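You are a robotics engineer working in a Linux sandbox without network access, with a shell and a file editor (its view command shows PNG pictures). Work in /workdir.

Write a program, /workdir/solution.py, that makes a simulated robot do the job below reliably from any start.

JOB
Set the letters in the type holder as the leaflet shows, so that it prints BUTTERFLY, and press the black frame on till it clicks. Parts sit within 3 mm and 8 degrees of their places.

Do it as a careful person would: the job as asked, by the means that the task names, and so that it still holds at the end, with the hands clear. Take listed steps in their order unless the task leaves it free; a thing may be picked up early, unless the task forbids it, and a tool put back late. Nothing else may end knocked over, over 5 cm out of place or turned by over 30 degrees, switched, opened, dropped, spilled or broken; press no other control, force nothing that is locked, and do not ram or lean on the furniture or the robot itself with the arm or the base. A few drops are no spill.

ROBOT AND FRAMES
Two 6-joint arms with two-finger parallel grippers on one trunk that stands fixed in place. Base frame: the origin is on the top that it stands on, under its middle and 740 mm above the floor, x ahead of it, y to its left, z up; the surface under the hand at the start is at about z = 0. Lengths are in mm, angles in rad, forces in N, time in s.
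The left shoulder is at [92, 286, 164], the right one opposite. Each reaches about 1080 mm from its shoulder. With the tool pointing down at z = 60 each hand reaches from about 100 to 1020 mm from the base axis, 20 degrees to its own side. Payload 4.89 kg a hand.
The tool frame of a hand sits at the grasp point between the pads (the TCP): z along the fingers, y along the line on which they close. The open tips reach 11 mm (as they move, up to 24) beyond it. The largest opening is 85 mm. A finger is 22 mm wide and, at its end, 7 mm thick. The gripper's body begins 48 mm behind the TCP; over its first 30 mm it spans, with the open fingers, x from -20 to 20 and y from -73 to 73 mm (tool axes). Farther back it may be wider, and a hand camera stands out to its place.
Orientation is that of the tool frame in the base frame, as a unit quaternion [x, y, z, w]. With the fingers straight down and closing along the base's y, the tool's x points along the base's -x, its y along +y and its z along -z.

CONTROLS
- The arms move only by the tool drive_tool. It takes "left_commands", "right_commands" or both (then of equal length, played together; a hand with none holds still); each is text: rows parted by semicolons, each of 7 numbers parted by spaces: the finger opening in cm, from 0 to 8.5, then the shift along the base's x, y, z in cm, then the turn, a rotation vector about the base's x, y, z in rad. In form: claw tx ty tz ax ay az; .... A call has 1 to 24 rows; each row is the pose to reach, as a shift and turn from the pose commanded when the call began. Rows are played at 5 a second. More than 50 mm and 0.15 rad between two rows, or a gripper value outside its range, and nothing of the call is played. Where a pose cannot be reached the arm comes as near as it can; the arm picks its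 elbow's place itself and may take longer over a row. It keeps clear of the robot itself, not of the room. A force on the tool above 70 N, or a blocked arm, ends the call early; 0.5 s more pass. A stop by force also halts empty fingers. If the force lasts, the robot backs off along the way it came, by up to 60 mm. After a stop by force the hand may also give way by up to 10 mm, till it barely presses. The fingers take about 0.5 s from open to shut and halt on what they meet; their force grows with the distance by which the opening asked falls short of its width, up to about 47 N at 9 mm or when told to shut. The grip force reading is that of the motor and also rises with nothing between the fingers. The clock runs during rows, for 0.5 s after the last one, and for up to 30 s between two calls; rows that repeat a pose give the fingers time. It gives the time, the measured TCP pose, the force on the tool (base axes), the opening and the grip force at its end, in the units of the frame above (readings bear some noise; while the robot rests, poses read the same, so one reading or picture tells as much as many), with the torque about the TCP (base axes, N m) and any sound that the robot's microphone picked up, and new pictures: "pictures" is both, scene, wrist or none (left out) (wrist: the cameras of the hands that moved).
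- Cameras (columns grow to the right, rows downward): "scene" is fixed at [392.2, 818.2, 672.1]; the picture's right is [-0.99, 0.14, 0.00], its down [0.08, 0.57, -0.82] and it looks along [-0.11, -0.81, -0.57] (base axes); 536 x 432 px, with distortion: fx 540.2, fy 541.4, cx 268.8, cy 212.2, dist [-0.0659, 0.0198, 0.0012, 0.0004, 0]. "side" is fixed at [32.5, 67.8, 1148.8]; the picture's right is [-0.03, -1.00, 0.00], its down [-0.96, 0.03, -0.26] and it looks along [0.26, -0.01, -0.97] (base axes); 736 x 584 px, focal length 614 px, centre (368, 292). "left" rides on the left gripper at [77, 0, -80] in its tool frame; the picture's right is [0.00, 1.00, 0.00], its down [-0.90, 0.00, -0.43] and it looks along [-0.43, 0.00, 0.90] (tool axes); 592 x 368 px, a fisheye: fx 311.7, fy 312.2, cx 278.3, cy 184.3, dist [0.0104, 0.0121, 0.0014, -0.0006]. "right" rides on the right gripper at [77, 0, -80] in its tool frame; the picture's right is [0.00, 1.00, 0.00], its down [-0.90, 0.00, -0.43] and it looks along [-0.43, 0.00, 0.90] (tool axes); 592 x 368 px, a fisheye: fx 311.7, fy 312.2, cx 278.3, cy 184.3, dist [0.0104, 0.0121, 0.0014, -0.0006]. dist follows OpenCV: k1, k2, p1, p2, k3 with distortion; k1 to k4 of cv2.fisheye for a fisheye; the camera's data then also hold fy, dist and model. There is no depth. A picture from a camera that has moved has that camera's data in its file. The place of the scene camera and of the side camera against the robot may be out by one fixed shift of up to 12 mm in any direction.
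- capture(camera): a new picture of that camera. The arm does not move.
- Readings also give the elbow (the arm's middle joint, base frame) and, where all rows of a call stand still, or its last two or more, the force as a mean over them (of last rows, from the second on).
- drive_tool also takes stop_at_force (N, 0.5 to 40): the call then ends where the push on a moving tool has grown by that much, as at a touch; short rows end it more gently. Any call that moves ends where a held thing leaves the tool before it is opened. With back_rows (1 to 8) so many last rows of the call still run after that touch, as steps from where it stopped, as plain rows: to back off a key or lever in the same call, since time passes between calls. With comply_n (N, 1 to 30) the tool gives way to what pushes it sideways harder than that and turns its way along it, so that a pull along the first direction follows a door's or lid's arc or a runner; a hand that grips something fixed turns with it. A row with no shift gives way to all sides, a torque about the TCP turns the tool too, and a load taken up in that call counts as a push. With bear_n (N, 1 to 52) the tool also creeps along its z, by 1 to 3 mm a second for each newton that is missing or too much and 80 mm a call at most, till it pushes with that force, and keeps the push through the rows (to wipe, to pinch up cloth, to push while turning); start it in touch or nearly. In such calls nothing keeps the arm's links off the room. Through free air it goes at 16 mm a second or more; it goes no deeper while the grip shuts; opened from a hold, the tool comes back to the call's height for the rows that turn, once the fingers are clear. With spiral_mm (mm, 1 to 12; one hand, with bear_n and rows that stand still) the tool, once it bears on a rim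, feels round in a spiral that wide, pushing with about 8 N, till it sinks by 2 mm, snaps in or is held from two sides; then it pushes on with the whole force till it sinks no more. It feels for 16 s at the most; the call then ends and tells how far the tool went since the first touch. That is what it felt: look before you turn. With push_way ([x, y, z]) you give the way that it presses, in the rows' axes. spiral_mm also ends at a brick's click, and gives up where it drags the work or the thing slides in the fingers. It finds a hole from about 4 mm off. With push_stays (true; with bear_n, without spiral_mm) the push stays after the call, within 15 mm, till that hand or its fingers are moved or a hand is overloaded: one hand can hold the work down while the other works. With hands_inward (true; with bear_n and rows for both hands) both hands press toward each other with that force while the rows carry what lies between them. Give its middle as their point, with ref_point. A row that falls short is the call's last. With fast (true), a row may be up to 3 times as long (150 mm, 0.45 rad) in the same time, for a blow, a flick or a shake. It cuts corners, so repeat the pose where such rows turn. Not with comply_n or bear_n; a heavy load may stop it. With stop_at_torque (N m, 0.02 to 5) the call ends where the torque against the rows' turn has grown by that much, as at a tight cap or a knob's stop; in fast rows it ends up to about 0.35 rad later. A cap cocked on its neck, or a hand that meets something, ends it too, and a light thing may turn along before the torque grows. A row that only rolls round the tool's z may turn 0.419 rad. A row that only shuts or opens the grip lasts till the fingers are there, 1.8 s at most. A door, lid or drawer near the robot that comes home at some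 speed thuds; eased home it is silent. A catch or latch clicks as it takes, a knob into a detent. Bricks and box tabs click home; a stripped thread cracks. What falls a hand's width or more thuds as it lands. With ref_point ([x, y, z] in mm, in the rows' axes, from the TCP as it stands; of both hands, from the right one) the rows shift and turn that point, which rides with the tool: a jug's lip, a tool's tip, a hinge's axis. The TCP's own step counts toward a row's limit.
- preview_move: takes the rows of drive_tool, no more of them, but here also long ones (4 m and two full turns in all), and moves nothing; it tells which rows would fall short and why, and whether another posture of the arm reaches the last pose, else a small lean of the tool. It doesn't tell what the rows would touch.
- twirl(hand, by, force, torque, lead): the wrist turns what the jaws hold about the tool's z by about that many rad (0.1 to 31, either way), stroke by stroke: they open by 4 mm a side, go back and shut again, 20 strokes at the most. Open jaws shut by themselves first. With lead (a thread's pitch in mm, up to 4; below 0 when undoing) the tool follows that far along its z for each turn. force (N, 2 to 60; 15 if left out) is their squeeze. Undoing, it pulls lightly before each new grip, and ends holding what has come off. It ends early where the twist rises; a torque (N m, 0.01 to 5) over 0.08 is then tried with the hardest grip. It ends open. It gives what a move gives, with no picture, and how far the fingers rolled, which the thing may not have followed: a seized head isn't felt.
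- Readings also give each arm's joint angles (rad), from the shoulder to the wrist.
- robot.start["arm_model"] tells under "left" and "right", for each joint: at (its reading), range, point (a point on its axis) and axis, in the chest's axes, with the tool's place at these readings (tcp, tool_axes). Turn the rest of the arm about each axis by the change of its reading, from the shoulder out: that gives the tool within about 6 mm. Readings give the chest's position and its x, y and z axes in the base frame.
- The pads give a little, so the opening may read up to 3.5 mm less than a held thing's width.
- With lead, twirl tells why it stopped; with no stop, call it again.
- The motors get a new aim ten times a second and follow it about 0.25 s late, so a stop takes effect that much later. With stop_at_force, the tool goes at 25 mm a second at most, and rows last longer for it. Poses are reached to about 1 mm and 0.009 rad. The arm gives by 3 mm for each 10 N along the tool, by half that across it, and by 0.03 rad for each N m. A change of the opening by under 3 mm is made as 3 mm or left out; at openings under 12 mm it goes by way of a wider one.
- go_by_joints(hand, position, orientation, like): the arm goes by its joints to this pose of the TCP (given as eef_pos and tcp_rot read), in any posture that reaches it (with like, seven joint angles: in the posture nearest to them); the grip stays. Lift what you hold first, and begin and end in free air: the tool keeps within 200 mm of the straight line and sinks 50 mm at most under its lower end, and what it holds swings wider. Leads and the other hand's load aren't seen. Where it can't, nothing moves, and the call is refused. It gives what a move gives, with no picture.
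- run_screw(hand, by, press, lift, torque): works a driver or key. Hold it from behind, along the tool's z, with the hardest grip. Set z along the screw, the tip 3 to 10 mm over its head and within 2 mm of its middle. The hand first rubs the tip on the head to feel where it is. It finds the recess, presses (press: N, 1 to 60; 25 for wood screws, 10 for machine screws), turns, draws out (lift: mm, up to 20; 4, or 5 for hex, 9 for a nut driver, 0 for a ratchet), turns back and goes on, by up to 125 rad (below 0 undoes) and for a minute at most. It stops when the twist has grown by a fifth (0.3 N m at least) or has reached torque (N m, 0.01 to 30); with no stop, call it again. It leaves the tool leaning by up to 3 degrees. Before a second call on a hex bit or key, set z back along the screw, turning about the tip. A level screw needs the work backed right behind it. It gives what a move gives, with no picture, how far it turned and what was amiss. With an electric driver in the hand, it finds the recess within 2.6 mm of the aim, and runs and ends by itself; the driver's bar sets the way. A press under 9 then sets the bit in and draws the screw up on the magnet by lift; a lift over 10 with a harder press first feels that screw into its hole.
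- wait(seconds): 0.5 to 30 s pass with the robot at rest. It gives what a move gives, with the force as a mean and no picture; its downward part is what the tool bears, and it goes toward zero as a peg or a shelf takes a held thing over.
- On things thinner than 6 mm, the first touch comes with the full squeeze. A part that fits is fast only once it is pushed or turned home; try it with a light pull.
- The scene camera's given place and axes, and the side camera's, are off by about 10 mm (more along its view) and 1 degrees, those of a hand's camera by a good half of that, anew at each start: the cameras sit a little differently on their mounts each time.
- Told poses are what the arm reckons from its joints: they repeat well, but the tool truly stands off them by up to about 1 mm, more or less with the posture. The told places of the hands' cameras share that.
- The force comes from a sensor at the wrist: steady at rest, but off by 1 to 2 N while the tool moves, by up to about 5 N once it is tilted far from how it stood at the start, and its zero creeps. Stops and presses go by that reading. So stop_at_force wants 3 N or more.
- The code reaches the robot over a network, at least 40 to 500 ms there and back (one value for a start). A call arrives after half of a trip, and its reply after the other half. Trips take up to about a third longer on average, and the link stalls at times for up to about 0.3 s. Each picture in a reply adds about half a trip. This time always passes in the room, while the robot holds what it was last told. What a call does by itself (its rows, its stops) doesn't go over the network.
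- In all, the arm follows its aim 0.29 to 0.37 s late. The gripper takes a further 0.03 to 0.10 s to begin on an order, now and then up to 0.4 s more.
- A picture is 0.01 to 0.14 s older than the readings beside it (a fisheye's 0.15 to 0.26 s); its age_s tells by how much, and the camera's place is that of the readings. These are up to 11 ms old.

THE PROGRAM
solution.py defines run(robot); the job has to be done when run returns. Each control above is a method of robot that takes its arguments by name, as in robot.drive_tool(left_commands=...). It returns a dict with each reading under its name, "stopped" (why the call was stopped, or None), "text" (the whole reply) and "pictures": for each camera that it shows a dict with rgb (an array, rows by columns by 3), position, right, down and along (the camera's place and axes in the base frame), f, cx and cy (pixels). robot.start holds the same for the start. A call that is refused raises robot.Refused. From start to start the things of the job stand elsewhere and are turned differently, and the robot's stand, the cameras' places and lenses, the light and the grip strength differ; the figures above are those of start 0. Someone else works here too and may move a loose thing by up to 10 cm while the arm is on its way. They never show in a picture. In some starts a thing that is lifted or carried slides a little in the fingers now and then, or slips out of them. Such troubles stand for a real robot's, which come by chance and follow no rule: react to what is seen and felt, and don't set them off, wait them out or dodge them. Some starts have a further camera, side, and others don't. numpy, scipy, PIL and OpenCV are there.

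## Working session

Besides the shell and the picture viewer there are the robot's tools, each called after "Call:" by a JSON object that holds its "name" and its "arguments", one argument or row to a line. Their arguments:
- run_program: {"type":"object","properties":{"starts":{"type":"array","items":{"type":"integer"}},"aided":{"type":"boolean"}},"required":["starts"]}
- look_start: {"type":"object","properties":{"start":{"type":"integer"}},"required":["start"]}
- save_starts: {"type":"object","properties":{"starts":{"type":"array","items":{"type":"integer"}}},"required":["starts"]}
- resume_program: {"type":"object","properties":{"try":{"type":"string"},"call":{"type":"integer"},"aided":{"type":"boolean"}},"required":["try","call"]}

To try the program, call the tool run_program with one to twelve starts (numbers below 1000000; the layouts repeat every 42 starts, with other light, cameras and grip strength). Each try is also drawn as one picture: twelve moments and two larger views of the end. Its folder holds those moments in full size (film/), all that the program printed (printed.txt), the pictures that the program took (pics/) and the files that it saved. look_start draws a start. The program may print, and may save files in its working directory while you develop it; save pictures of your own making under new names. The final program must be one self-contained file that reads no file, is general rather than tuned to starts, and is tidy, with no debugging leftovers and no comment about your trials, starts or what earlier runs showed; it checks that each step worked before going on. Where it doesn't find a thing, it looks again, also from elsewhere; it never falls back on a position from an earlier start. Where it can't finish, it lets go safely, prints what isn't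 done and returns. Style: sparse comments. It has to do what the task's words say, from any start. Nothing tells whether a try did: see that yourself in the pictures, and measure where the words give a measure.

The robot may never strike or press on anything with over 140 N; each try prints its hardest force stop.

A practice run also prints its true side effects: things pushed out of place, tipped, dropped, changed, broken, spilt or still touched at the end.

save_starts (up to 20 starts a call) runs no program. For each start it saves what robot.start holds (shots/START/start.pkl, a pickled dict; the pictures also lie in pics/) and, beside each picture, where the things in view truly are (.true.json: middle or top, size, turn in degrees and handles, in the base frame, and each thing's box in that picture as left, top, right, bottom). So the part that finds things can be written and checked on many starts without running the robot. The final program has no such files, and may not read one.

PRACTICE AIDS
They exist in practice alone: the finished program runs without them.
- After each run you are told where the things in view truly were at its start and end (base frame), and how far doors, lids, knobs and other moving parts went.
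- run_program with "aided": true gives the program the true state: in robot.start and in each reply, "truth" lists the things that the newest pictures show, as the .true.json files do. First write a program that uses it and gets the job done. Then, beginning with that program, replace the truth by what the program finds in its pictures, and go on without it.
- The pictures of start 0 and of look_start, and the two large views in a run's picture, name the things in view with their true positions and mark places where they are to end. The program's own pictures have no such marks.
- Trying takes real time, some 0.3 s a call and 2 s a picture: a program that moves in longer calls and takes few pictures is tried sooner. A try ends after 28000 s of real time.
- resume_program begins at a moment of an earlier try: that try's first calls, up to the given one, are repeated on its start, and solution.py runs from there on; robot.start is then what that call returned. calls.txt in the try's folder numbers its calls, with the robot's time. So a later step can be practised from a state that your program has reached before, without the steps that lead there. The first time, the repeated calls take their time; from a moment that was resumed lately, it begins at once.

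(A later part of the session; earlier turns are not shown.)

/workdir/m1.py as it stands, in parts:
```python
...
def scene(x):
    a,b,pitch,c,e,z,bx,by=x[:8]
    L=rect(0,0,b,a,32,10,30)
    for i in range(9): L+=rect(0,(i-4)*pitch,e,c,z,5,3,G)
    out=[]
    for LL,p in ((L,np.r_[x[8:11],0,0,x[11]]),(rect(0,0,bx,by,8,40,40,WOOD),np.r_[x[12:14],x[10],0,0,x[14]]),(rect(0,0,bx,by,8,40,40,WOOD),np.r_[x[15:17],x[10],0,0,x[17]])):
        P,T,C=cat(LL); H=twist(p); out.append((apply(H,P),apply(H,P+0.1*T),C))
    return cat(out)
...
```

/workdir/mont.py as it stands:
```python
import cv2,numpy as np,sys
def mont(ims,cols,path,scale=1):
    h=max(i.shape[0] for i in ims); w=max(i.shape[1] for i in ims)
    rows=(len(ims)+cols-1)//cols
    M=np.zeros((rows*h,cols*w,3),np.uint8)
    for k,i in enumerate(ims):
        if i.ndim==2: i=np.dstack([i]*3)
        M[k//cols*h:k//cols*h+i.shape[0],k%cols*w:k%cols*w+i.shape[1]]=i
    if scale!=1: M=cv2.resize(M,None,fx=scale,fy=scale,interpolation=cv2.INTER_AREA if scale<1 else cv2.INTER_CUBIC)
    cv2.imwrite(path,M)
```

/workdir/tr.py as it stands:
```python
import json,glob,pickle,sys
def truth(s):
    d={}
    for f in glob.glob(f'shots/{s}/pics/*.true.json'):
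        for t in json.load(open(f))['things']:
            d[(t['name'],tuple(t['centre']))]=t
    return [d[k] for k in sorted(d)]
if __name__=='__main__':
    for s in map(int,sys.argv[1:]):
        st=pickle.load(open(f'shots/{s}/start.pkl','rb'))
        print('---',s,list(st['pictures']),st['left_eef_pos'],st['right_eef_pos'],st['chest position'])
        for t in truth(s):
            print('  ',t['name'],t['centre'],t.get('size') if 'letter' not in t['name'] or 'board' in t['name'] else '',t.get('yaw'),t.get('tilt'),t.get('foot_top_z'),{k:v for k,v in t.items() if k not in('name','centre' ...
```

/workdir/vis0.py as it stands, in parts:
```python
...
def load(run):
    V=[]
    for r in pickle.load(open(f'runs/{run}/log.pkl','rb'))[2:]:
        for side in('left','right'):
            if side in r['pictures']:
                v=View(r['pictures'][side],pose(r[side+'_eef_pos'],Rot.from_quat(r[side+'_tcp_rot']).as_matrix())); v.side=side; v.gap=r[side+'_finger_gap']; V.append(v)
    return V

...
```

View /workdir/start0/pics/000_side.png

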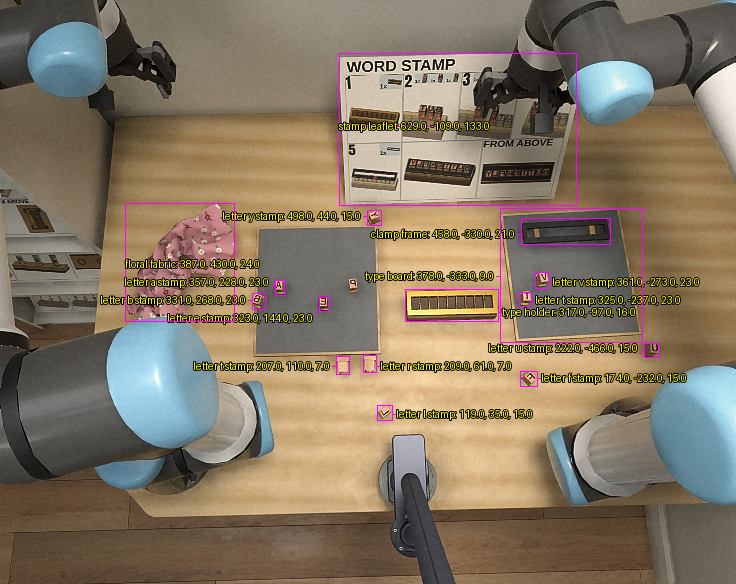

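```bash
cd /workdir && ls runs runs/005_start0/pics runs/009_start0/pics v | head -200; cat p2.py; cat tr2.py; python3 tr2.py
```

```text
runs:
002_start1
005_start0
006_start0
007_start0
008_start0
009_start0

runs/005_start0/pics:
000_left.json
000_left.png
000_right.json
000_right.png
000_scene.json
000_scene.png
000_side.json
000_side.png
002_right.json
002_right.png
003_right.json
003_right.png
005_right.json
005_right.png
006_right.json
006_right.png
009_right.json
009_right.png
010_right.json
010_right.png
011_right.json
011_right.png
013_right.json
013_right.png
016_right.json
016_right.png
017_right.json
017_right.png
018_right.json
018_right.png
020_right.json
020_right.png
021_right.json
021_right.png
022_right.json
022_right.png
026_left.json
026_left.png
028_left.json
028_left.png
029_left.json
029_left.png
030_left.json
030_left.png
032_left.json
032_left.png
033_left.json
033_left.png

runs/009_start0/pics:
000_left.json
000_left.png
000_right.json
000_right.png
000_scene.json
000_scene.png
000_side.json
000_side.png
016_right.json
016_right.png
017_right.json
017_right.png
019_right.json
019_right.png
020_right.json
020_right.png
023_right.json
023_right.png
024_right.json
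024_right.png
025_right.json
025_right.png
027_right.json
027_right.png
028_right.json
028_right.png
029_right.json
029_right.png
031_right.json
031_right.png
032_right.json
032_right.png
033_right.json
033_right.png
035_right.json
035_right.png
036_right.json
036_right.png
038_right.json
038_right.png
039_right.json
039_right.png
040_right.json
040_right.png
042_right.json
042_right.png
043_right.json
043_right.png
044_right.json
044_right.png
046_right.json
046_right.png
047_right.json
047_right.png
048_right.json
048_right.png
050_right.json
050_right.png
051_right.json
051_right.png

v:
a.png
b.png
c.png
d.png
leaf.png
left.png
r.png
right.png
scene.png
side.png
from p1 import *
from scipy.optimize import least_squares
Tb=[];
for w,T0,T1,sh,_ in B:
    if 'joint' in w: continue
    T=T1.copy(); T[:3,3]+=(T0-T1)[:3,3]/10*(sh-1.5); Tb.append(T)
Tb=np.array(Tb); To=np.array(OK)
P0=dict(foot_r=75,sh_r=60,sh_top=20,h0=38,h1=158,h_r=60,up_r=50,w1_r=40,w2a=-20,w2b=100,w2_r=40,w3b=-100,w3_r=40,py=45,pz=-45,p_r=22,cx=78,cz=-90,c_r=10,f_r=18,fz=10,m=32,pf=30,plx=30,plz=70,pl_r=5,fore_r=38)
keys=list(P0)
def caps(K,q,p):
    T,(n,u1,u2,u3,el,w1,w2,w3)=K.chain(q); B=K.base+0*n
    tp=lambda v: T[...,:3,3]+T[...,:3,:3]@np.array(v,float)
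    return dict(foot=(B-150*UP,B-140*UP,p['foot_r']), shoulder=(B-100*UP,B+p['sh_top']*UP,p['sh_r']), house=(B+p['h0']*n,B+p['h1']*n,p['h_r']), upper=(B+138*n,B+138*n+400*u1,p['up_r']),
          fore=(el+7*n+10*u2,el+7*n+390*u2,p['fore_r']), w1=(w1-13*n,w1+127*n,p['w1_r']), w2=(w2+p['w2a']*u3,w2+p['w2b']*u3,p['w2_r']),
          w3=(w3-20*T[...,:3,2],tp([0,0,p['w3b']]),p['w3_r']), palm=(tp([0,-p['py'],p['pz']]),tp([0,p['py'],p['pz']]),p['p_r']), cam=(tp([30,0,p['cz']]),tp([p['cx'],0,p['cz']]),p['c_r']), fing=(tp([0,0,-40]),tp([0,0,p['fz']]),p['f_r']))
def dist(q,p):
    C=caps(K,q,p); CL=caps(KL,ql,p); d={}
    for b in ('w1','w2','w3','palm','cam','fing'):
        for a in ('foot','shoulder','house','upper'):
            d[a+'-'+b]=segdist(*C[a][:2],*C[b][:2])-C[a][2]-C[b][2]
            d['L'+a+'-'+b]=segdist(*CL[a][:2],*C[b][:2])-CL[a][2]-C[b][2]
        for a,c in dict(pfoot=([0,0,0],[0,0,30],p['pf']),pole=([-30,0,60],[-300,0,900],20),plate=([p['plx'],0,p['plz']],[-90,0,p['plz']],p['pl_r'])).items(): d[a+'-'+b]=segdist(np.array(c[0],float),np.array(c[1],float),*C[b][:2])-c[2]-C[b][2]
    D=np.array(list(d.values()))-p['m']; return D.min(0),np.array(list(d))[D.argmin(0)]
qb,qo=K.ik(Tb),K.ik(To); x0=np.array(list(P0.values()),float)
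def res(x):
    p=dict(zip(keys,x)); return np.r_[dist(qb,p)[0],np.minimum(dist(qo,p)[0],0),(x-x0)/5]
r=least_squares(res,x0,loss='soft_l1',f_scale=3); p=dict(zip(keys,r.x.round(0).tolist())); print(p)
d,k=dist(qb,p)
for kk in sorted(set(k)): print(kk,(k==kk).sum(),np.percentile(d[k==kk],[0,10,50,90,100]))
d,k=dist(qo,p); print([(str(a),round(float(b))) for a,b in zip(k,d) if b<0])
from tr import *
import collections
tilts=collections.Counter()
for s in range(46):
    st=pickle.load(open(f'shots/{s}/start.pkl','rb'))
    T=truth(s)
    o=[]
    for t in T:
        n=t['name']
        if n.endswith('stamp'):
            tilts[(t['tilt'],tuple(t['foot_top_z']))]+=1
            o.append(f"{n[7]}({t['centre'][0]:.0f},{t['centre'][1]:.0f}{'' if t['tilt']==0 else ' T%d'%t['tilt']})")
    oth={t['name'][:8]:(t['centre'][0],t['centre'][1],t.get('yaw'),t.get('tilt')) for t in T if not t['name'].endswith('stamp')}
    print(s,'side' in st['pictures'],' '.join(o)); print('     ',' '.join(f"{k}:{v[0]:.0f},{v[1]:.0f},{v[2]}" for k,v in oth.items()))
for k in sorted(tilts): print(k,tilts[k])
0 True a(357,228) b(331,268) e(323,144) f(174,-232) l(119,35) r(209,61 T90) t(207,110 T90) t(325,-237) u(222,-466) v(361,-273) y(498,44)
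      clamp fr:458,-330,-88.0 floral f:387,430,None stamp le:629,-109,-90.0 type boa:378,-333,-88.0 type hol:317,-97,-90.0
1 True a(307,378) b(308,444 T23) e(363,277) f(143,-82 T99) l(206,301) p(307,238) r(199,206) t(84,221) t(270,-115) u(93,-207) y(331,323)
      clamp fr:392,-220,-92.0 floral f:337,580,None letter b:307,308,-90.0 stamp le:568,95,-89.0 type hol:267,53,-90.0
2 True b(410,291) e(359,385) f(214,-126) l(254,124) p(360,198) r(160,170) t(227,409 T90) t(398,-236) u(82,-280) v(362,-201) y(469,253)
      clamp fr:458,-258,-88.0 floral f:387,530,None letter b:356,268,-87.0 stamp le:624,6,-90.0 type hol:317,3,-90.0
3 True a(378,230) b(374,46) e(480,11 T90) f(243,-306) l(148,26) p(364,90) r(246,92) t(256,20 T90) t(476,-225 T90) u(188,-373) v(351,-306) y(345,127)
      clamp fr:444,-368,-91.0 letter b:371,160,-96.0 stamp le:630,-107,-91.0 type boa:364,-367,-91.0
4 True a(316,337) b(434,280) e(254,390) f(215,-195) l(138,183 T90) p(306,197) r(154,223 T90) t(235,316) t(288,-264) u(148,-242) v(315,-208) y(336,124)
      clamp fr:411,-267,-89.0 floral f:337,530,None stamp le:578,7,-90.0 type hol:267,3,-90.0
5 True a(351,345) b(470,390) e(412,183) f(194,-219) l(237,130) r(108,155) t(211,220 T90) t(363,-371) u(286,-239) v(363,-214) y(451,129)
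      clamp fr:453,-281,-94.0 floral f:386,530,None letter b:359,275,-84.0 stamp le:627,3,-90.0 type hol:317,3,-90.0
6 True a(307,278) b(345,269) e(244,104) f(205,-260) l(102,128) p(307,138) r(238,258) t(199,255) t(281,-385) u(162,-354) v(292,-242) y(433,100)
      clamp fr:387,-302,-90.0 floral f:337,480,None letter b:307,208,-90.0 stamp le:576,-68,-89.0
7 True b(228,353) e(347,214) f(79,-113) l(174,334) p(270,222) r(94,283 T99) t(182,265) t(369,-133) u(56,-225) v(227,-170) y(437,297 T99)
      clamp fr:323,-228,-89.0 floral f:287,580,None letter b:269,292,-88.0 stamp le:522,8,-89.0 type hol:217,53,-90.0
8 True a(305,280) b(449,127) e(372,151) f(226,-230) l(230,313) p(320,141) r(182,315) t(116,105) t(339,-377) u(233,-393) y(309,318)
      clamp fr:397,-318,-91.0 floral f:337,480,None letter b:312,210,-84.0 stamp le:581,-61,-91.0 type hol:267,-47,-90.0
9 True a(353,246) b(298,233) e(481,252) f(161,-304) l(208,92 T90) p(354,106) r(162,64) t(282,276) t(507,-416 T90) u(269,-463) v(342,-311) y(501,104)
      clamp fr:435,-373,-92.0 floral f:387,430,None letter b:354,176,-90.0 type boa:355,-371,-92.0
10 True a(376,351) b(423,392) e(391,314) f(205,-205 T90) l(94,198) p(357,213) r(144,142) t(218,358 T90) t(504,-134 T90) u(276,-320) v(342,-169) y(339,138 T90)
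      clamp fr:441,-222,-86.0 floral f:387,530,None stamp le:629,-2,-89.0 type hol:317,3,-90.0
11 True a(308,288) b(359,241) e(386,176) f(241,-190) l(228,281) r(200,353 T90) t(204,201) t(325,-183) u(143,-344) v(292,-242) y(456,263 T23)
      clamp fr:387,-302,-90.0 floral f:336,480,None letter b:314,219,-85.0 stamp le:574,-46,-88.0 type hol:267,-47,-90.0
12 True b(481,132) e(352,323 T99) f(264,-264) l(103,110) p(357,88) r(167,65) t(272,270) t(298,-231) u(251,-364) v(342,-318) y(450,96)
      clamp fr:428,-390,-98.0 floral f:387,430,None letter b:357,158,-90.0 stamp le:610,-190,-90.0 type hol:317,-97,-90.0
13 True a(379,317) b(458,142) e(462,374 T19) f(213,-192 T24) l(265,348) p(362,178) r(259,282) t(248,217) t(345,-374) u(249,-280) v(346,-206) y(496,270)
      clamp fr:448,-253,-83.0 floral f:387,530,None stamp le:627,3,-90.0 type hol:317,3,-90.0
14 True a(333,283) b(376,316) e(423,165) f(178,-168) l(91,115) p(329,143) r(235,283) t(146,89) t(445,-364) u(186,-348) y(432,321)
      clamp fr:372,-307,-96.0 floral f:337,480,None letter b:331,213,-92.0 stamp le:577,-47,-90.0 type hol:267,-47,-90.0
15 True a(367,269) b(317,253) e(393,98) f(255,-176) l(242,169) r(279,89) t(292,318) t(350,-335) u(283,-388) v(350,-228) y(351,187)
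      clamp fr:441,-294,-94.0 floral f:386,480,None stamp le:633,49,-89.0 type boa:361,-289,-94.0 type hol:317,-47,-90.0
16 True a(357,228) b(394,78) e(462,111) f(282,-292) l(244,53) p(357,88) r(290,214) t(189,27) t(398,-453) u(276,-362) y(436,254)
      clamp fr:442,-363,-84.0 floral f:387,430,None letter b:357,158,-90.0 stamp le:627,-148,-89.0 type hol:317,-97,-90.0
17 True a(371,209) b(390,28) e(327,214) f(265,-234) l(268,246) p(371,69) r(273,142) t(179,84) t(358,-198 T99) u(179,-345) v(355,-291) y(354,305 T99)
      clamp fr:450,-351,-90.0 floral f:387,430,None letter b:371,139,-90.0 stamp le:627,-97,-90.0
18 True b(346,444) e(511,273 T90) f(192,-106) l(259,388) p(357,238) r(173,217) t(242,442) t(324,-159) u(158,-235) v(356,-137) y(425,348)
      clamp fr:455,-191,-86.0 floral f:387,580,None stamp le:630,67,-90.0 type boa:375,-196,-86.0 type hol:317,53,-90.0
19 True a(364,235) b(422,111) e(511,303 T90) f(209,-299 T90) l(284,233) p(367,95) r(254,166) t(204,106) t(333,-443) u(212,-337 T17) v(344,-317) y(514,78 T90)
      clamp fr:439,-377,-90.0 floral f:387,430,None letter b:366,165,-89.0 stamp le:627,-97,-90.0
20 True a(353,226) b(395,219) e(309,138) f(193,-296) l(237,201) p(339,87) r(145,39) t(268,131) t(375,-223) u(254,-455) v(365,-297) y(446,53)
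      clamp fr:460,-357,-90.0 floral f:387,430,None letter b:346,157,-95.0 stamp le:627,-97,-90.0
21 True a(365,252) b(513,46 T90) e(441,287) f(149,-304) l(247,181) p(369,112) r(177,76) t(250,225) t(385,-351) u(144,-351) v(338,-310) y(476,274)
      clamp fr:437,-363,-86.0 floral f:387,430,None letter b:367,182,-88.0 stamp le:627,-97,-90.0
22 True a(358,218) b(446,81) e(318,96) f(216,-297) l(243,130) r(289,177) t(169,86) t(453,-220 T99) u(268,-448) v(359,-304) y(446,294 T90)
      clamp fr:457,-359,-87.0 floral f:387,430,None stamp le:627,-97,-90.0 type boa:377,-363,-87.0 type hol:317,-97,-90.0
23 True b(317,328) e(284,112 T90) f(140,-217) l(61,229) p(277,186) r(112,138) t(158,253) t(250,-348) u(123,-272 T90) v(253,-212) y(395,225)
      clamp fr:350,-269,-88.0 floral f:287,530,None letter b:274,256,-88.0 stamp le:527,3,-90.0 type hol:217,3,-90.0
24 True a(357,228) b(425,254) e(501,60) f(116,-277) l(284,152) p(357,88) r(286,21 T22) t(236,225) t(328,-209 T90) u(279,-434) y(472,239)
      clamp fr:453,-362,-88.0 floral f:387,430,None letter b:357,158,-90.0 stamp le:630,-107,-89.0 type hol:317,-97,-90.0
25 True b(449,115) e(302,32) f(197,-228) l(178,38 T90) p(347,94) r(236,228) t(255,186) t(422,-220) u(228,-476) v(324,-316) y(478,179)
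      clamp fr:417,-379,-92.0 floral f:387,430,None stamp le:634,-39,-90.0 type boa:337,-376,-92.0 type hol:317,-97,-90.0
26 True b(444,98) e(482,159) f(285,-237) l(258,261) p(359,85) r(140,68) t(287,44) t(307,-365) u(179,-447) v(344,-295) y(529,268 T99)
      clamp fr:434,-362,-95.0 floral f:387,430,None stamp le:625,-30,-89.0 type boa:355,-356,-95.0 type hol:317,-97,-90.0
27 True a(357,228) b(383,291) e(478,139) f(233,-301) l(214,139) r(234,178) t(89,121) t(327,-199 T90) u(215,-335) v(322,-299) y(375,52)
      clamp fr:403,-377,-101.0 floral f:387,430,None letter b:357,158,-90.0 stamp le:622,-31,-89.0 type hol:317,-97,-90.0
28 True a(365,324) b(473,201) e(475,400 T90) f(156,-158) l(276,293) r(242,251) t(242,330) t(301,-176) u(237,-338) v(341,-209) y(322,113 T90)
      clamp fr:433,-272,-92.0 floral f:387,530,None letter b:360,254,-94.0 stamp le:613,57,-89.0 type hol:317,3,-90.0
29 True a(376,312) b(450,184) e(383,127) f(215,-157) l(145,136) p(374,172) r(264,160) t(269,217) t(331,-362) u(295,-318) v(342,-192) y(486,124)
      clamp fr:437,-252,-90.0 letter b:375,242,-91.0 stamp le:627,3,-90.0 type hol:317,3,-90.0
30 True a(376,334) b(454,201) e(428,418 T90) f(170,-185) l(262,386) p(356,196) r(224,167) t(256,338) t(362,-333) u(287,-370) y(411,234)
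      clamp fr:437,-252,-90.0 floral f:387,530,None letter b:366,265,-99.0 stamp le:632,27,-90.0 type hol:317,3,-90.0
31 True b(390,80) e(413,147) f(161,-280 T90) l(224,165) r(211,120) t(219,380 T99) t(282,-302) u(18,-278) v(314,-261) y(365,232)
      clamp fr:402,-332,-96.0 floral f:337,480,None stamp le:577,-47,-90.0 type boa:322,-323,-96.0 type hol:267,-47,-90.0
32 True a(307,328) b(257,398) e(410,183) f(173,-191) l(224,364) p(307,188) r(240,153) t(202,316) t(451,-243) u(84,-308) v(287,-182) y(313,249)
      clamp fr:383,-239,-88.0 letter b:307,258,-90.0 stamp le:551,9,-90.0 type hol:267,3,-90.0
33 True a(358,349) b(347,305) e(471,181) f(71,-154) l(242,321) r(287,386) t(179,222 T99) t(368,-143) u(138,-304) v(363,-187) y(343,170)
      clamp fr:451,-258,-96.0 floral f:387,530,None stamp le:632,16,-91.0 type boa:372,-249,-96.0 type hol:317,3,-90.0
34 True a(291,296) b(248,208) e(344,233) f(180,-235) l(166,149) p(312,158) r(224,299) t(219,160) t(440,-301 T20) u(171,-390) y(390,306)
      clamp fr:367,-319,-103.0 floral f:337,480,None stamp le:571,-106,-92.0 type hol:267,-47,-90.0
35 True a(296,223) b(313,-8 T99) e(372,207) f(152,-220 T90) l(198,230) p(301,83) r(88,89) t(203,100) t(433,-234) u(219,-396) y(456,157 T90)
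      clamp fr:373,-338,-83.0 floral f:337,430,None letter b:299,153,-88.0 stamp le:574,-54,-92.0 type hol:267,-97,-90.0
36 True a(377,226) b(325,55) e(498,156) f(237,-234) l(268,315 T90) p(375,86) r(275,149) t(174,17) t(305,-410) u(216,-354) v(334,-292) y(428,45)
      clamp fr:423,-361,-96.0 floral f:387,430,None letter b:376,156,-91.0 stamp le:631,-120,-90.0
37 True a(307,278) b(435,135) e(371,127) f(172,-190 T90) l(187,326) r(236,104) t(110,113) t(447,-319) u(182,-290) v(297,-267) y(250,177)
      clamp fr:375,-349,-104.0 floral f:337,480,None letter b:307,208,-90.0 stamp le:573,-47,-92.0 type hol:267,-47,-90.0
38 True a(298,284) b(407,159) e(421,-39) f(220,-174) l(178,176) p(298,144) r(110,164) t(189,334) t(375,-174) u(75,-274) v(296,-270) y(337,159)
      clamp fr:389,-332,-91.0 floral f:337,480,None stamp le:558,-56,-90.0 type hol:267,-47,-90.0
39 True a(343,219) b(341,155) e(340,113) f(243,-274) l(238,247) p(360,80) r(280,124) t(290,34) t(543,-361) u(223,-357) v(334,-307) y(415,14 T90)
      clamp fr:427,-370,-92.0 floral f:387,430,None letter b:352,149,-83.0 stamp le:611,-46,-91.0
40 True a(307,278) b(463,221 T90) e(402,102) f(117,-213) l(148,92 T90) r(183,213) t(238,158) t(283,-356) u(37,-309) v(300,-257) y(378,236)
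      clamp fr:398,-314,-88.0 floral f:336,480,None letter b:307,208,-90.0 stamp le:570,-28,-89.0 type hol:267,-47,-90.0
41 True a(357,228) b(335,270) e(395,181) f(268,-256) l(233,165) p(357,88) r(291,237) t(149,57) t(358,-408) u(216,-382) y(468,172)
      clamp fr:418,-364,-94.0 floral f:387,430,None letter b:357,158,-90.0 stamp le:618,-45,-93.0 type hol:317,-97,-90.0
42 True a(357,228) b(331,268) e(323,144) f(174,-232) l(119,35) p(357,88) r(209,61 T90) t(207,110 T90) t(325,-237) u(222,-466) v(361,-273) y(498,44)
      clamp fr:458,-330,-88.0 floral f:387,430,None letter b:357,158,-90.0 stamp le:629,-109,-90.0
43 True b(308,444 T23) e(363,277) f(143,-82 T99) l(206,301) p(307,238) r(199,206) t(84,221) t(270,-115) u(93,-207) v(300,-156) y(331,323)
      clamp fr:392,-220,-92.0 floral f:337,580,None journal :539,989,-90.0 stamp le:568,95,-89.0 type hol:267,53,-90.0
44 True a(352,337) b(410,291) e(359,385) f(214,-126) l(254,124) p(360,198) r(160,170) t(227,409 T90) t(398,-236) u(82,-280) v(362,-201) y(469,253)
      clamp fr:458,-258,-88.0 floral f:387,530,None stamp le:624,6,-90.0 type hol:317,3,-90.0
45 True a(378,230) b(374,46) e(480,11 T90) f(243,-306) l(148,26) p(364,90) r(246,92) t(256,20 T90) t(476,-225 T90) u(188,-373) y(345,127)
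      clamp fr:444,-368,-91.0 letter b:371,160,-96.0 stamp le:630,-107,-91.0 type boa:364,-367,-91.0 type hol:317,-97,-90.0
(0, (0.0, 31.0)) 102
(0, (8.0, 39.0)) 356
(17, (0.0, 37.0)) 1
(19, (0.0, 38.0)) 1
(20, (0.0, 37.0)) 1
(22, (0.0, 37.0)) 1
(23, (0.0, 37.0)) 3
(24, (0.0, 37.0)) 1
(90, (0.0, 14.0)) 44
(99, (-3.0, 25.0)) 12
```

```bash
cd /workdir && python3 -c "
from mont import *
import glob
fs=sorted(glob.glob('runs/005_start0/pics/0[0-3]*_[rl]*.png'))[2:]
print(fs)
ims=[cv2.imread(f) for f in fs]
mont(ims[:9],3,'v/a.png'); mont(ims[9:21],3,'v/b.png')
"
```

```text
['runs/005_start0/pics/002_right.png', 'runs/005_start0/pics/003_right.png', 'runs/005_start0/pics/005_right.png', 'runs/005_start0/pics/006_right.png', 'runs/005_start0/pics/009_right.png', 'runs/005_start0/pics/010_right.png', 'runs/005_start0/pics/011_right.png', 'runs/005_start0/pics/013_right.png', 'runs/005_start0/pics/016_right.png', 'runs/005_start0/pics/017_right.png', 'runs/005_start0/pics/018_right.png', 'runs/005_start0/pics/020_right.png', 'runs/005_start0/pics/021_right.png', 'runs/005_start0/pics/022_right.png', 'runs/005_start0/pics/026_left.png', 'runs/005_start0/pics/028_left.png', 'runs/005_start0/pics/029_left.png', 'runs/005_start0/pics/030_left.png', 'runs/005_start0/pics/032_left.png', 'runs/005_start0/pics/033_left.png']
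```

View /workdir/v/a.png

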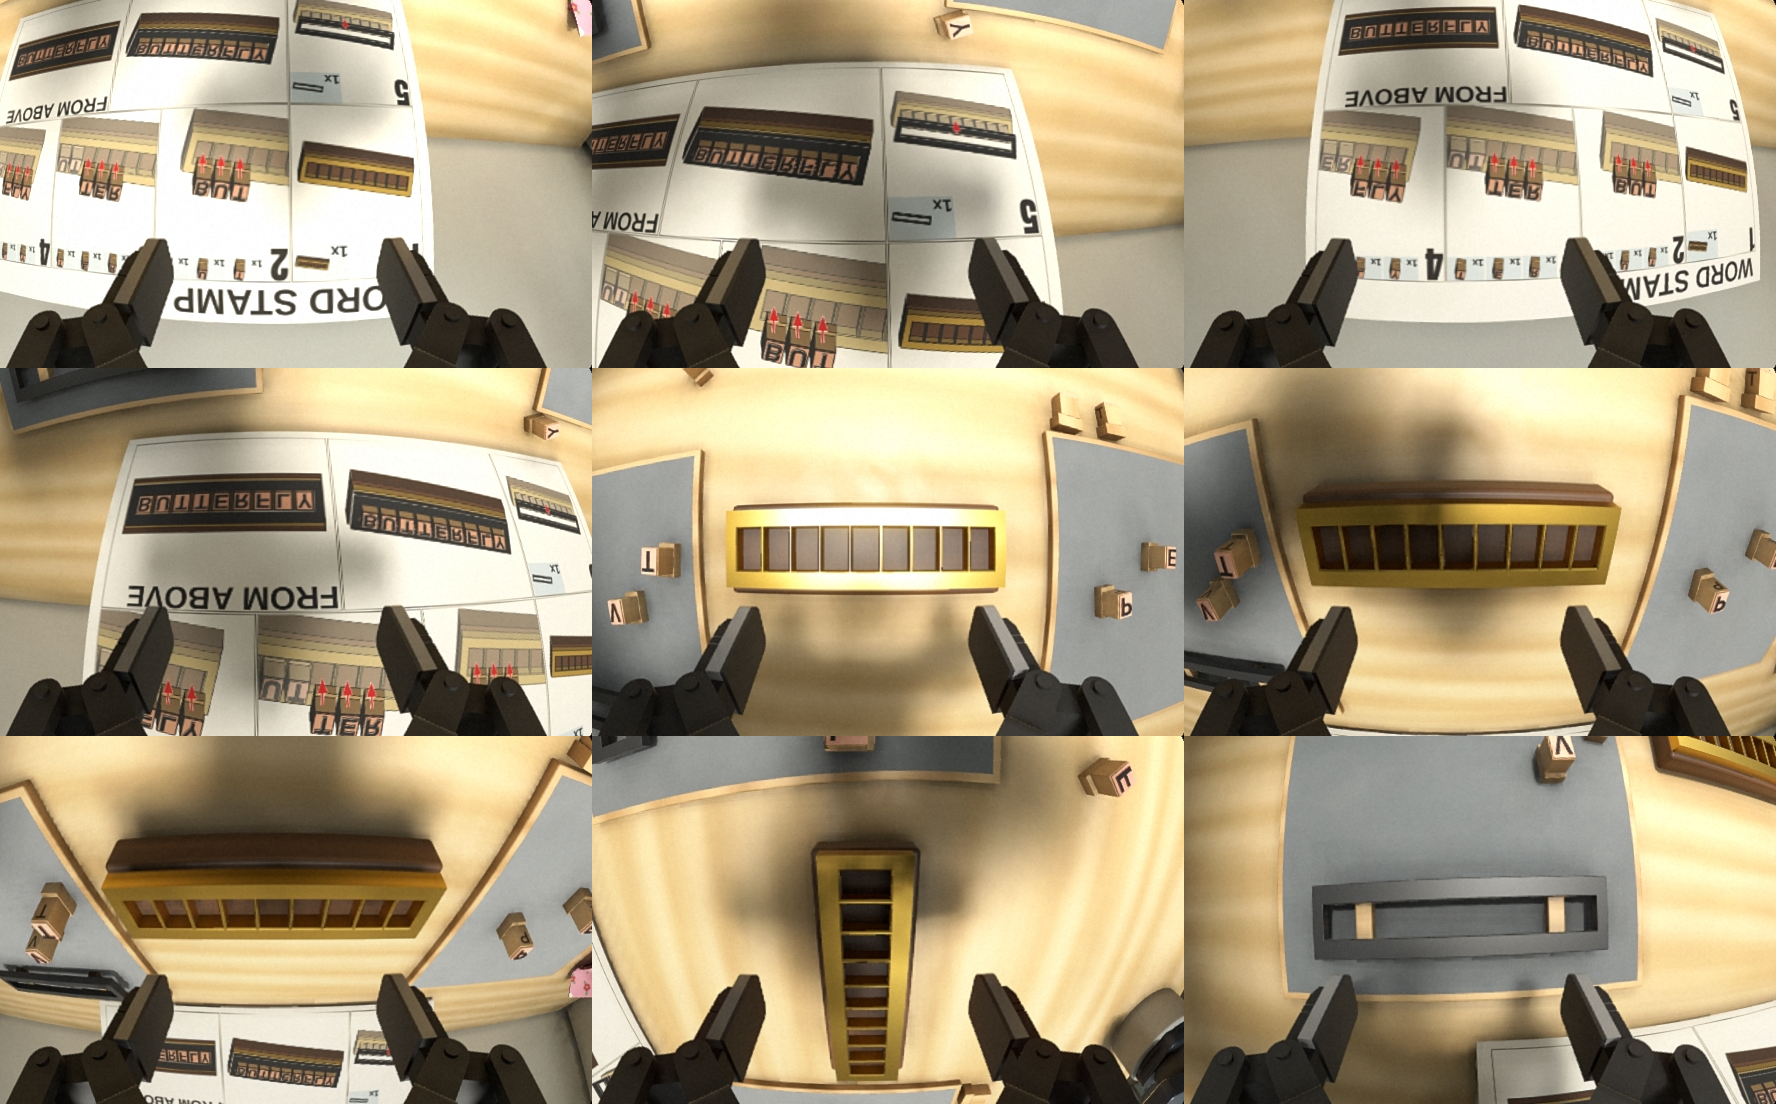

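View /workdir/v/b.png

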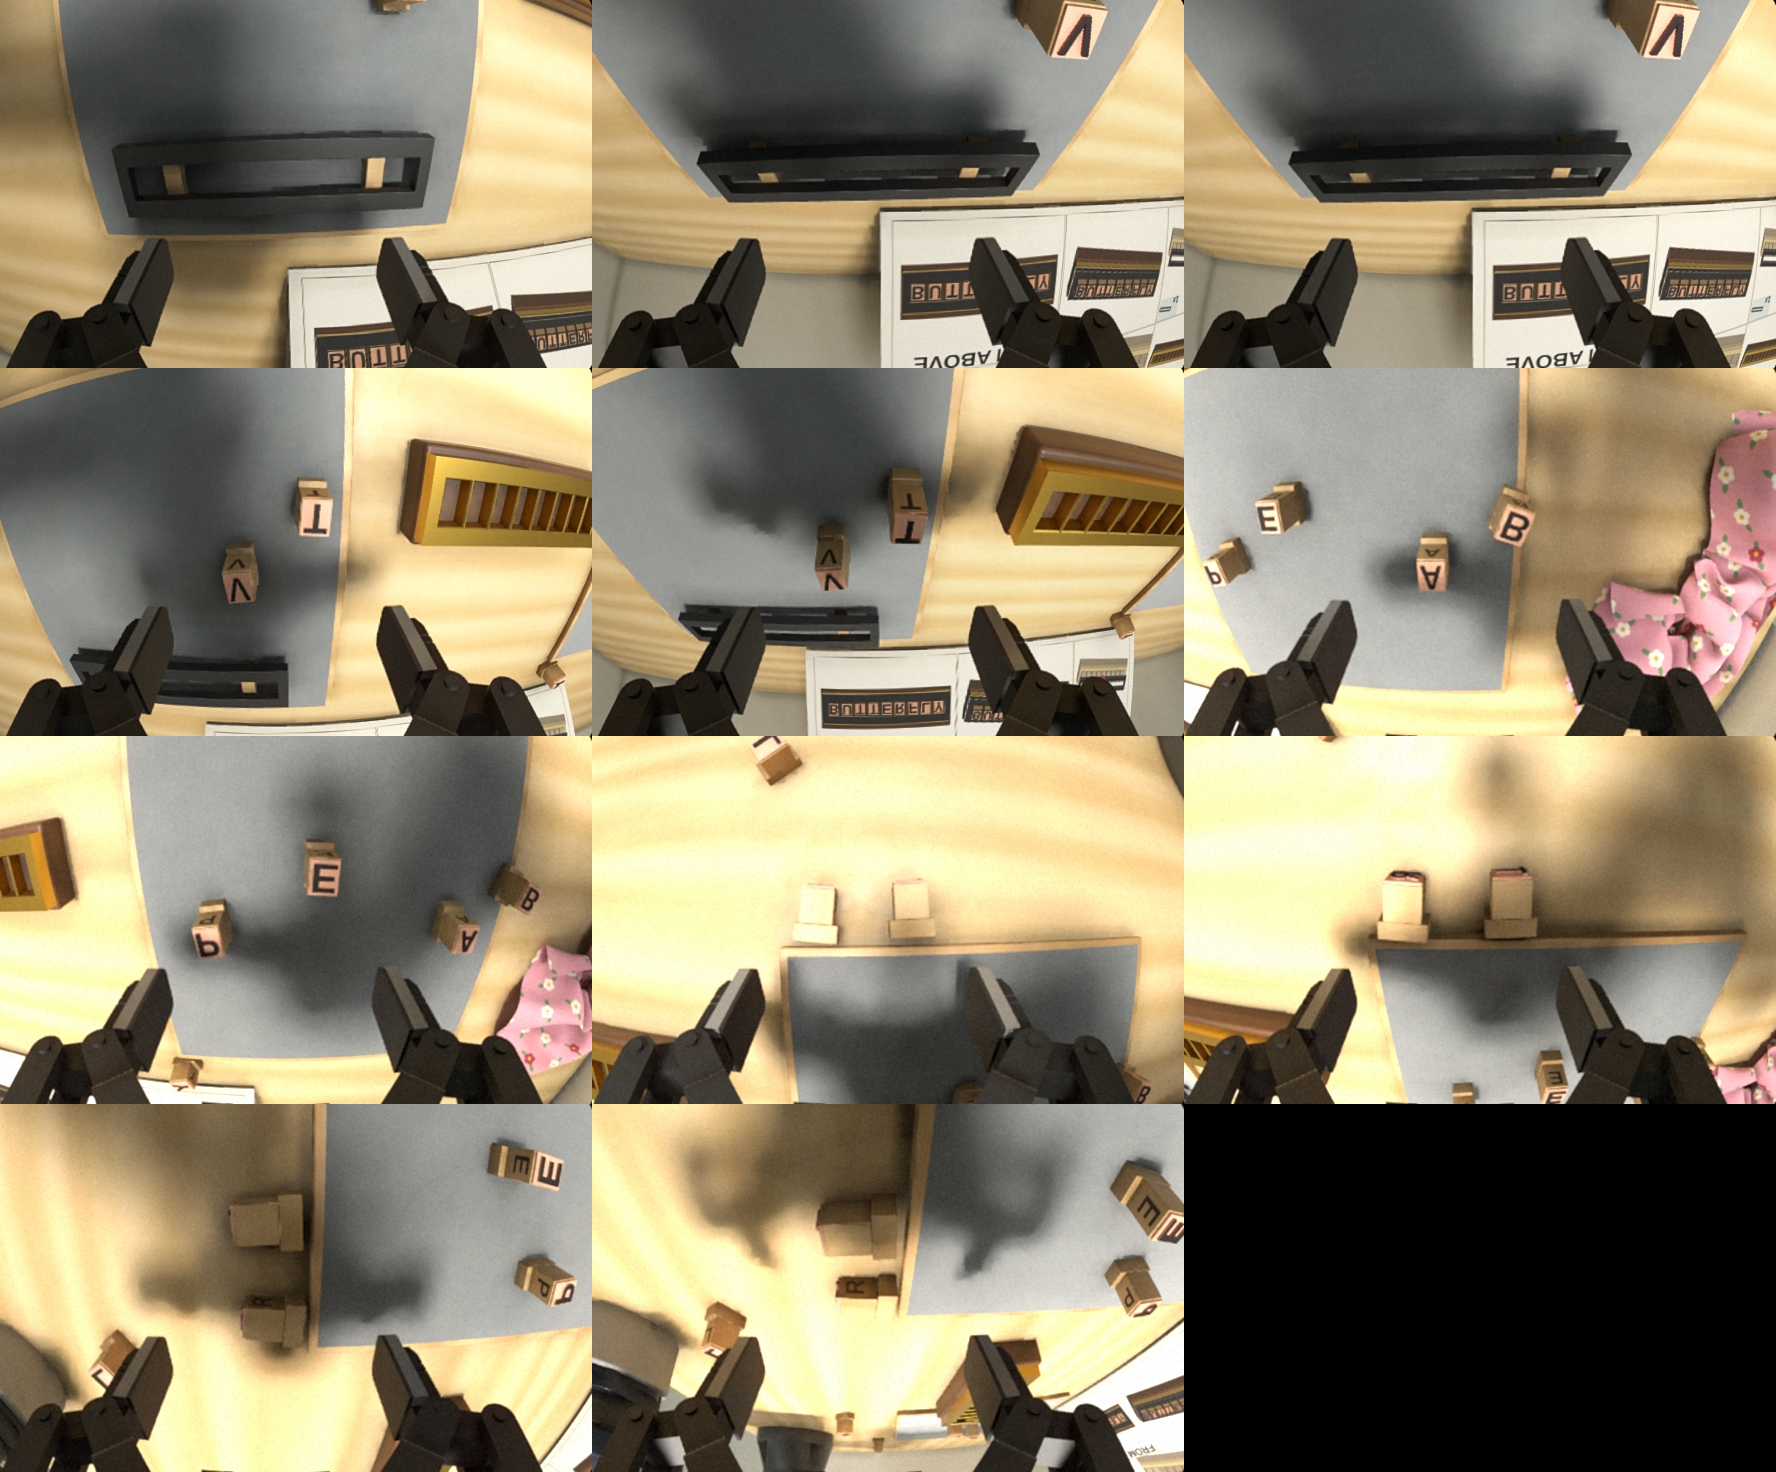

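```bash
cd /workdir && python3 -c "
from mont import *
import glob
ims=[cv2.imread(glob.glob(f'shots/{s}/pics/*scene.png')[0]) for s in (0,1,7,9,18,23,31,35,43)]
mont(ims,3,'v/a.png')
"
python3 - <<'E'
import pickle
L=pickle.load(open('/workdir/runs/009_start0/log.pkl','rb'))
for r in L:
    if r.get('stopped') or r['right_eef_pos'][2]<70: print(r['clock'],r['right_eef_pos'],r['right_force'],r['right_torque'],r.get('right_mean force'),r.get('stopped'))
print(L[20]['text']); print(L[20].keys())
E
```

```text
6.2 [420.1, -99.8, 34.5] [-0.6, 0.3, -0.3] [-0.05, -0.08, 0.01] [-0.52, 0.22, -0.29] None
9.2 [419.8, -99.9, 18.9] [-1.1, 0.1, -0.1] [-0.02, -0.16, 0.03] None stopped in row 11 (right hand): the force on the tool changed by as much as was asked; the commanded pose now lies on the row's line, as far along as the tool got
10.7 [419.9, -99.9, 18.9] [-0.8, -0.1, -0.4] [0.01, -0.1, 0.02] [-0.92, -0.11, -0.29] None
12.3 [420.0, -100.1, 34.8] [-0.4, 0.0, -0.9] [0.01, -0.07, -0.02] [-0.46, 0.14, -1.02] None
14.8 [419.8, -99.9, 22.1] [-0.7, 0.5, 0.3] [-0.04, -0.11, 0.0] None stopped in row 9 (right hand): the force on the tool changed by as much as was asked; the commanded pose now lies on the row's line, as far along as the tool got
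16.4 [419.9, -99.9, 22.1] [-1.1, 0.4, -0.4] [-0.05, -0.16, 0.0] [-0.97, 0.46, -0.07] None
17.9 [420.0, -100.2, 34.7] [-0.4, 0.3, -0.4] [-0.02, -0.07, -0.01] [-0.64, 0.16, -0.53] None
20.3 [420.3, -100.1, 24.1] [-0.6, -0.3, 1.0] [0.04, -0.09, 0.03] None stopped in row 8 (right hand): the force on the tool changed by as much as was asked; the commanded pose now lies on the row's line, as far along as the tool got
21.8 [420.4, -100.1, 24.1] [-0.2, -0.4, 0.6] [0.07, -0.04, 0.04] [-0.33, -0.18, 0.65] None
30.1 [325.2, -234.1, 45.4] [-1.0, -1.0, 0.6] [0.15, -0.15, 0.01] [-0.68, -0.6, 0.34] None
32.1 [325.2, -234.1, 45.4] [-0.8, -0.5, 0.3] [0.1, -0.13, 0.01] [-0.69, -0.69, 0.61] None
40.8 [317.3, -128.4, 59.4] [-1.1, -0.1, 0.1] [0.03, -0.15, 0.01] None stopped in row 11 (right hand): the force on the tool changed by as much as was asked; the commanded pose now lies on the row's line, as far along as the tool got
44.8 [317.4, -128.6, 67.3] [0.4, 0.1, -0.3] [0.01, 0.03, -0.01] None stopped in row 7 (right hand): the force on the tool changed by as much as was asked; the commanded pose now lies on the row's line, as far along as the tool got
48.5 [319.1, -128.1, 68.8] [-1.8, 0.2, 0.7] [-0.01, -0.23, 0.01] None stopped in row 6 (right hand): the force on the tool changed by as much as was asked; the commanded pose now lies on the row's line, as far along as the tool got
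53.4 [316.3, -128.4, 59.3] [-0.5, 0.2, 0.4] [0.0, -0.13, 0.01] None stopped in row 12 (right hand): the force on the tool changed by as much as was asked; the commanded pose now lies on the row's line, as far along as the tool got
58.5 [314.8, -128.6, 59.3] [0.0, 0.2, 0.3] [0.03, -0.15, 0.01] None stopped in row 12 (right hand): the force on the tool changed by as much as was asked; the commanded pose now lies on the row's line, as far along as the tool got
62.3 [316.6, -127.9, 67.7] [-0.3, 0.9, 0.6] [-0.12, -0.01, 0.03] None stopped in row 6 (right hand): the force on the tool changed by as much as was asked; the commanded pose now lies on the row's line, as far along as the tool got
66.1 [317.8, -125.9, 69.3] [-1.0, 0.7, 0.1] [-0.08, -0.16, 0.02] None stopped in row 6 (right hand): the force on the tool changed by as much as was asked; the commanded pose now lies on the row's line, as far along as the tool got
70.0 [316.9, -129.0, 67.9] [-0.8, 0.7, 0.1] [0.01, -0.09, 0.0] None stopped in row 6 (right hand): the force on the tool changed by as much as was asked; the commanded pose now lies on the row's line, as far along as the tool got
73.5 [316.8, -130.6, 68.9] [-0.5, 0.6, 0.3] [-0.08, -0.1, 0.01] None stopped in row 5 (right hand): the force on the tool changed by as much as was asked; the commanded pose now lies on the row's line, as far along as the tool got
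77.2 [316.9, -128.9, 68.0] [-1.4, 0.3, -0.4] [-0.03, -0.21, 0.01] None stopped in row 6 (right hand): the force on the tool changed by as much as was asked; the commanded pose now lies on the row's line, as far along as the tool got
79.0 [317.1, -128.9, 68.1] [-0.3, 1.0, -1.5] [-0.15, -0.05, 0.01] [-0.42, 0.89, -1.42] None
clock: 42.5
left_eef_pos: [573.6, 403.7, 344.3]
left_tcp_rot: [0.001, 1.0, -0.001, -0.001]
left_force: [0.1, 0.1, -0.2]
left_mean force: [0.02, 0.03, -0.07]
left_torque: [-0.02, 0.01, 0.0]
left_finger_gap: 85.1
left_grip_force: 0.1
left_joint angles: [-0.234, 0.01, 0.0, 1.567, 1.576, 1.569, -0.236]
left_elbow: [66.1, 413.9, 588.9]
right_eef_pos: [317.6, -128.6, 72.9]
right_tcp_rot: [0.708, 0.706, 0.0, -0.001]
right_force: [-0.7, 0.6, -0.8]
right_mean force: [-0.78, 0.28, -0.79]
right_torque: [-0.07, -0.11, -0.02]
right_finger_gap: 17.9
right_grip_force: 22.9
right_joint angles: [0.494, -0.037, 0.0, 2.381, 2.346, 1.569, 2.068]
right_elbow: [43.0, -421.0, 589.1]
right joints allow a turn about the tool's z of: [0.873, -5.061]
chest position: [0.1, -0.0, 164.1]
chest axes: [[1.0, 0.0, 0.0], [0.0, 1.0, 0.0], [0.0, 0.0, 1.0]]
dict_keys(['stopped', 'text', 'clock', 'left_eef_pos', 'left_tcp_rot', 'left_force', 'left_mean force', 'left_torque', 'left_finger_gap', 'left_grip_force', 'left_joint angles', 'left_elbow', 'right_eef_pos', 'right_tcp_rot', 'right_force', 'right_mean force', 'right_torque', 'right_finger_gap', 'right_grip_force', 'right_joint angles', 'right_elbow', "right joints allow a turn about the tool's z of", 'chest position', 'chest axes', 'pictures'])
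```

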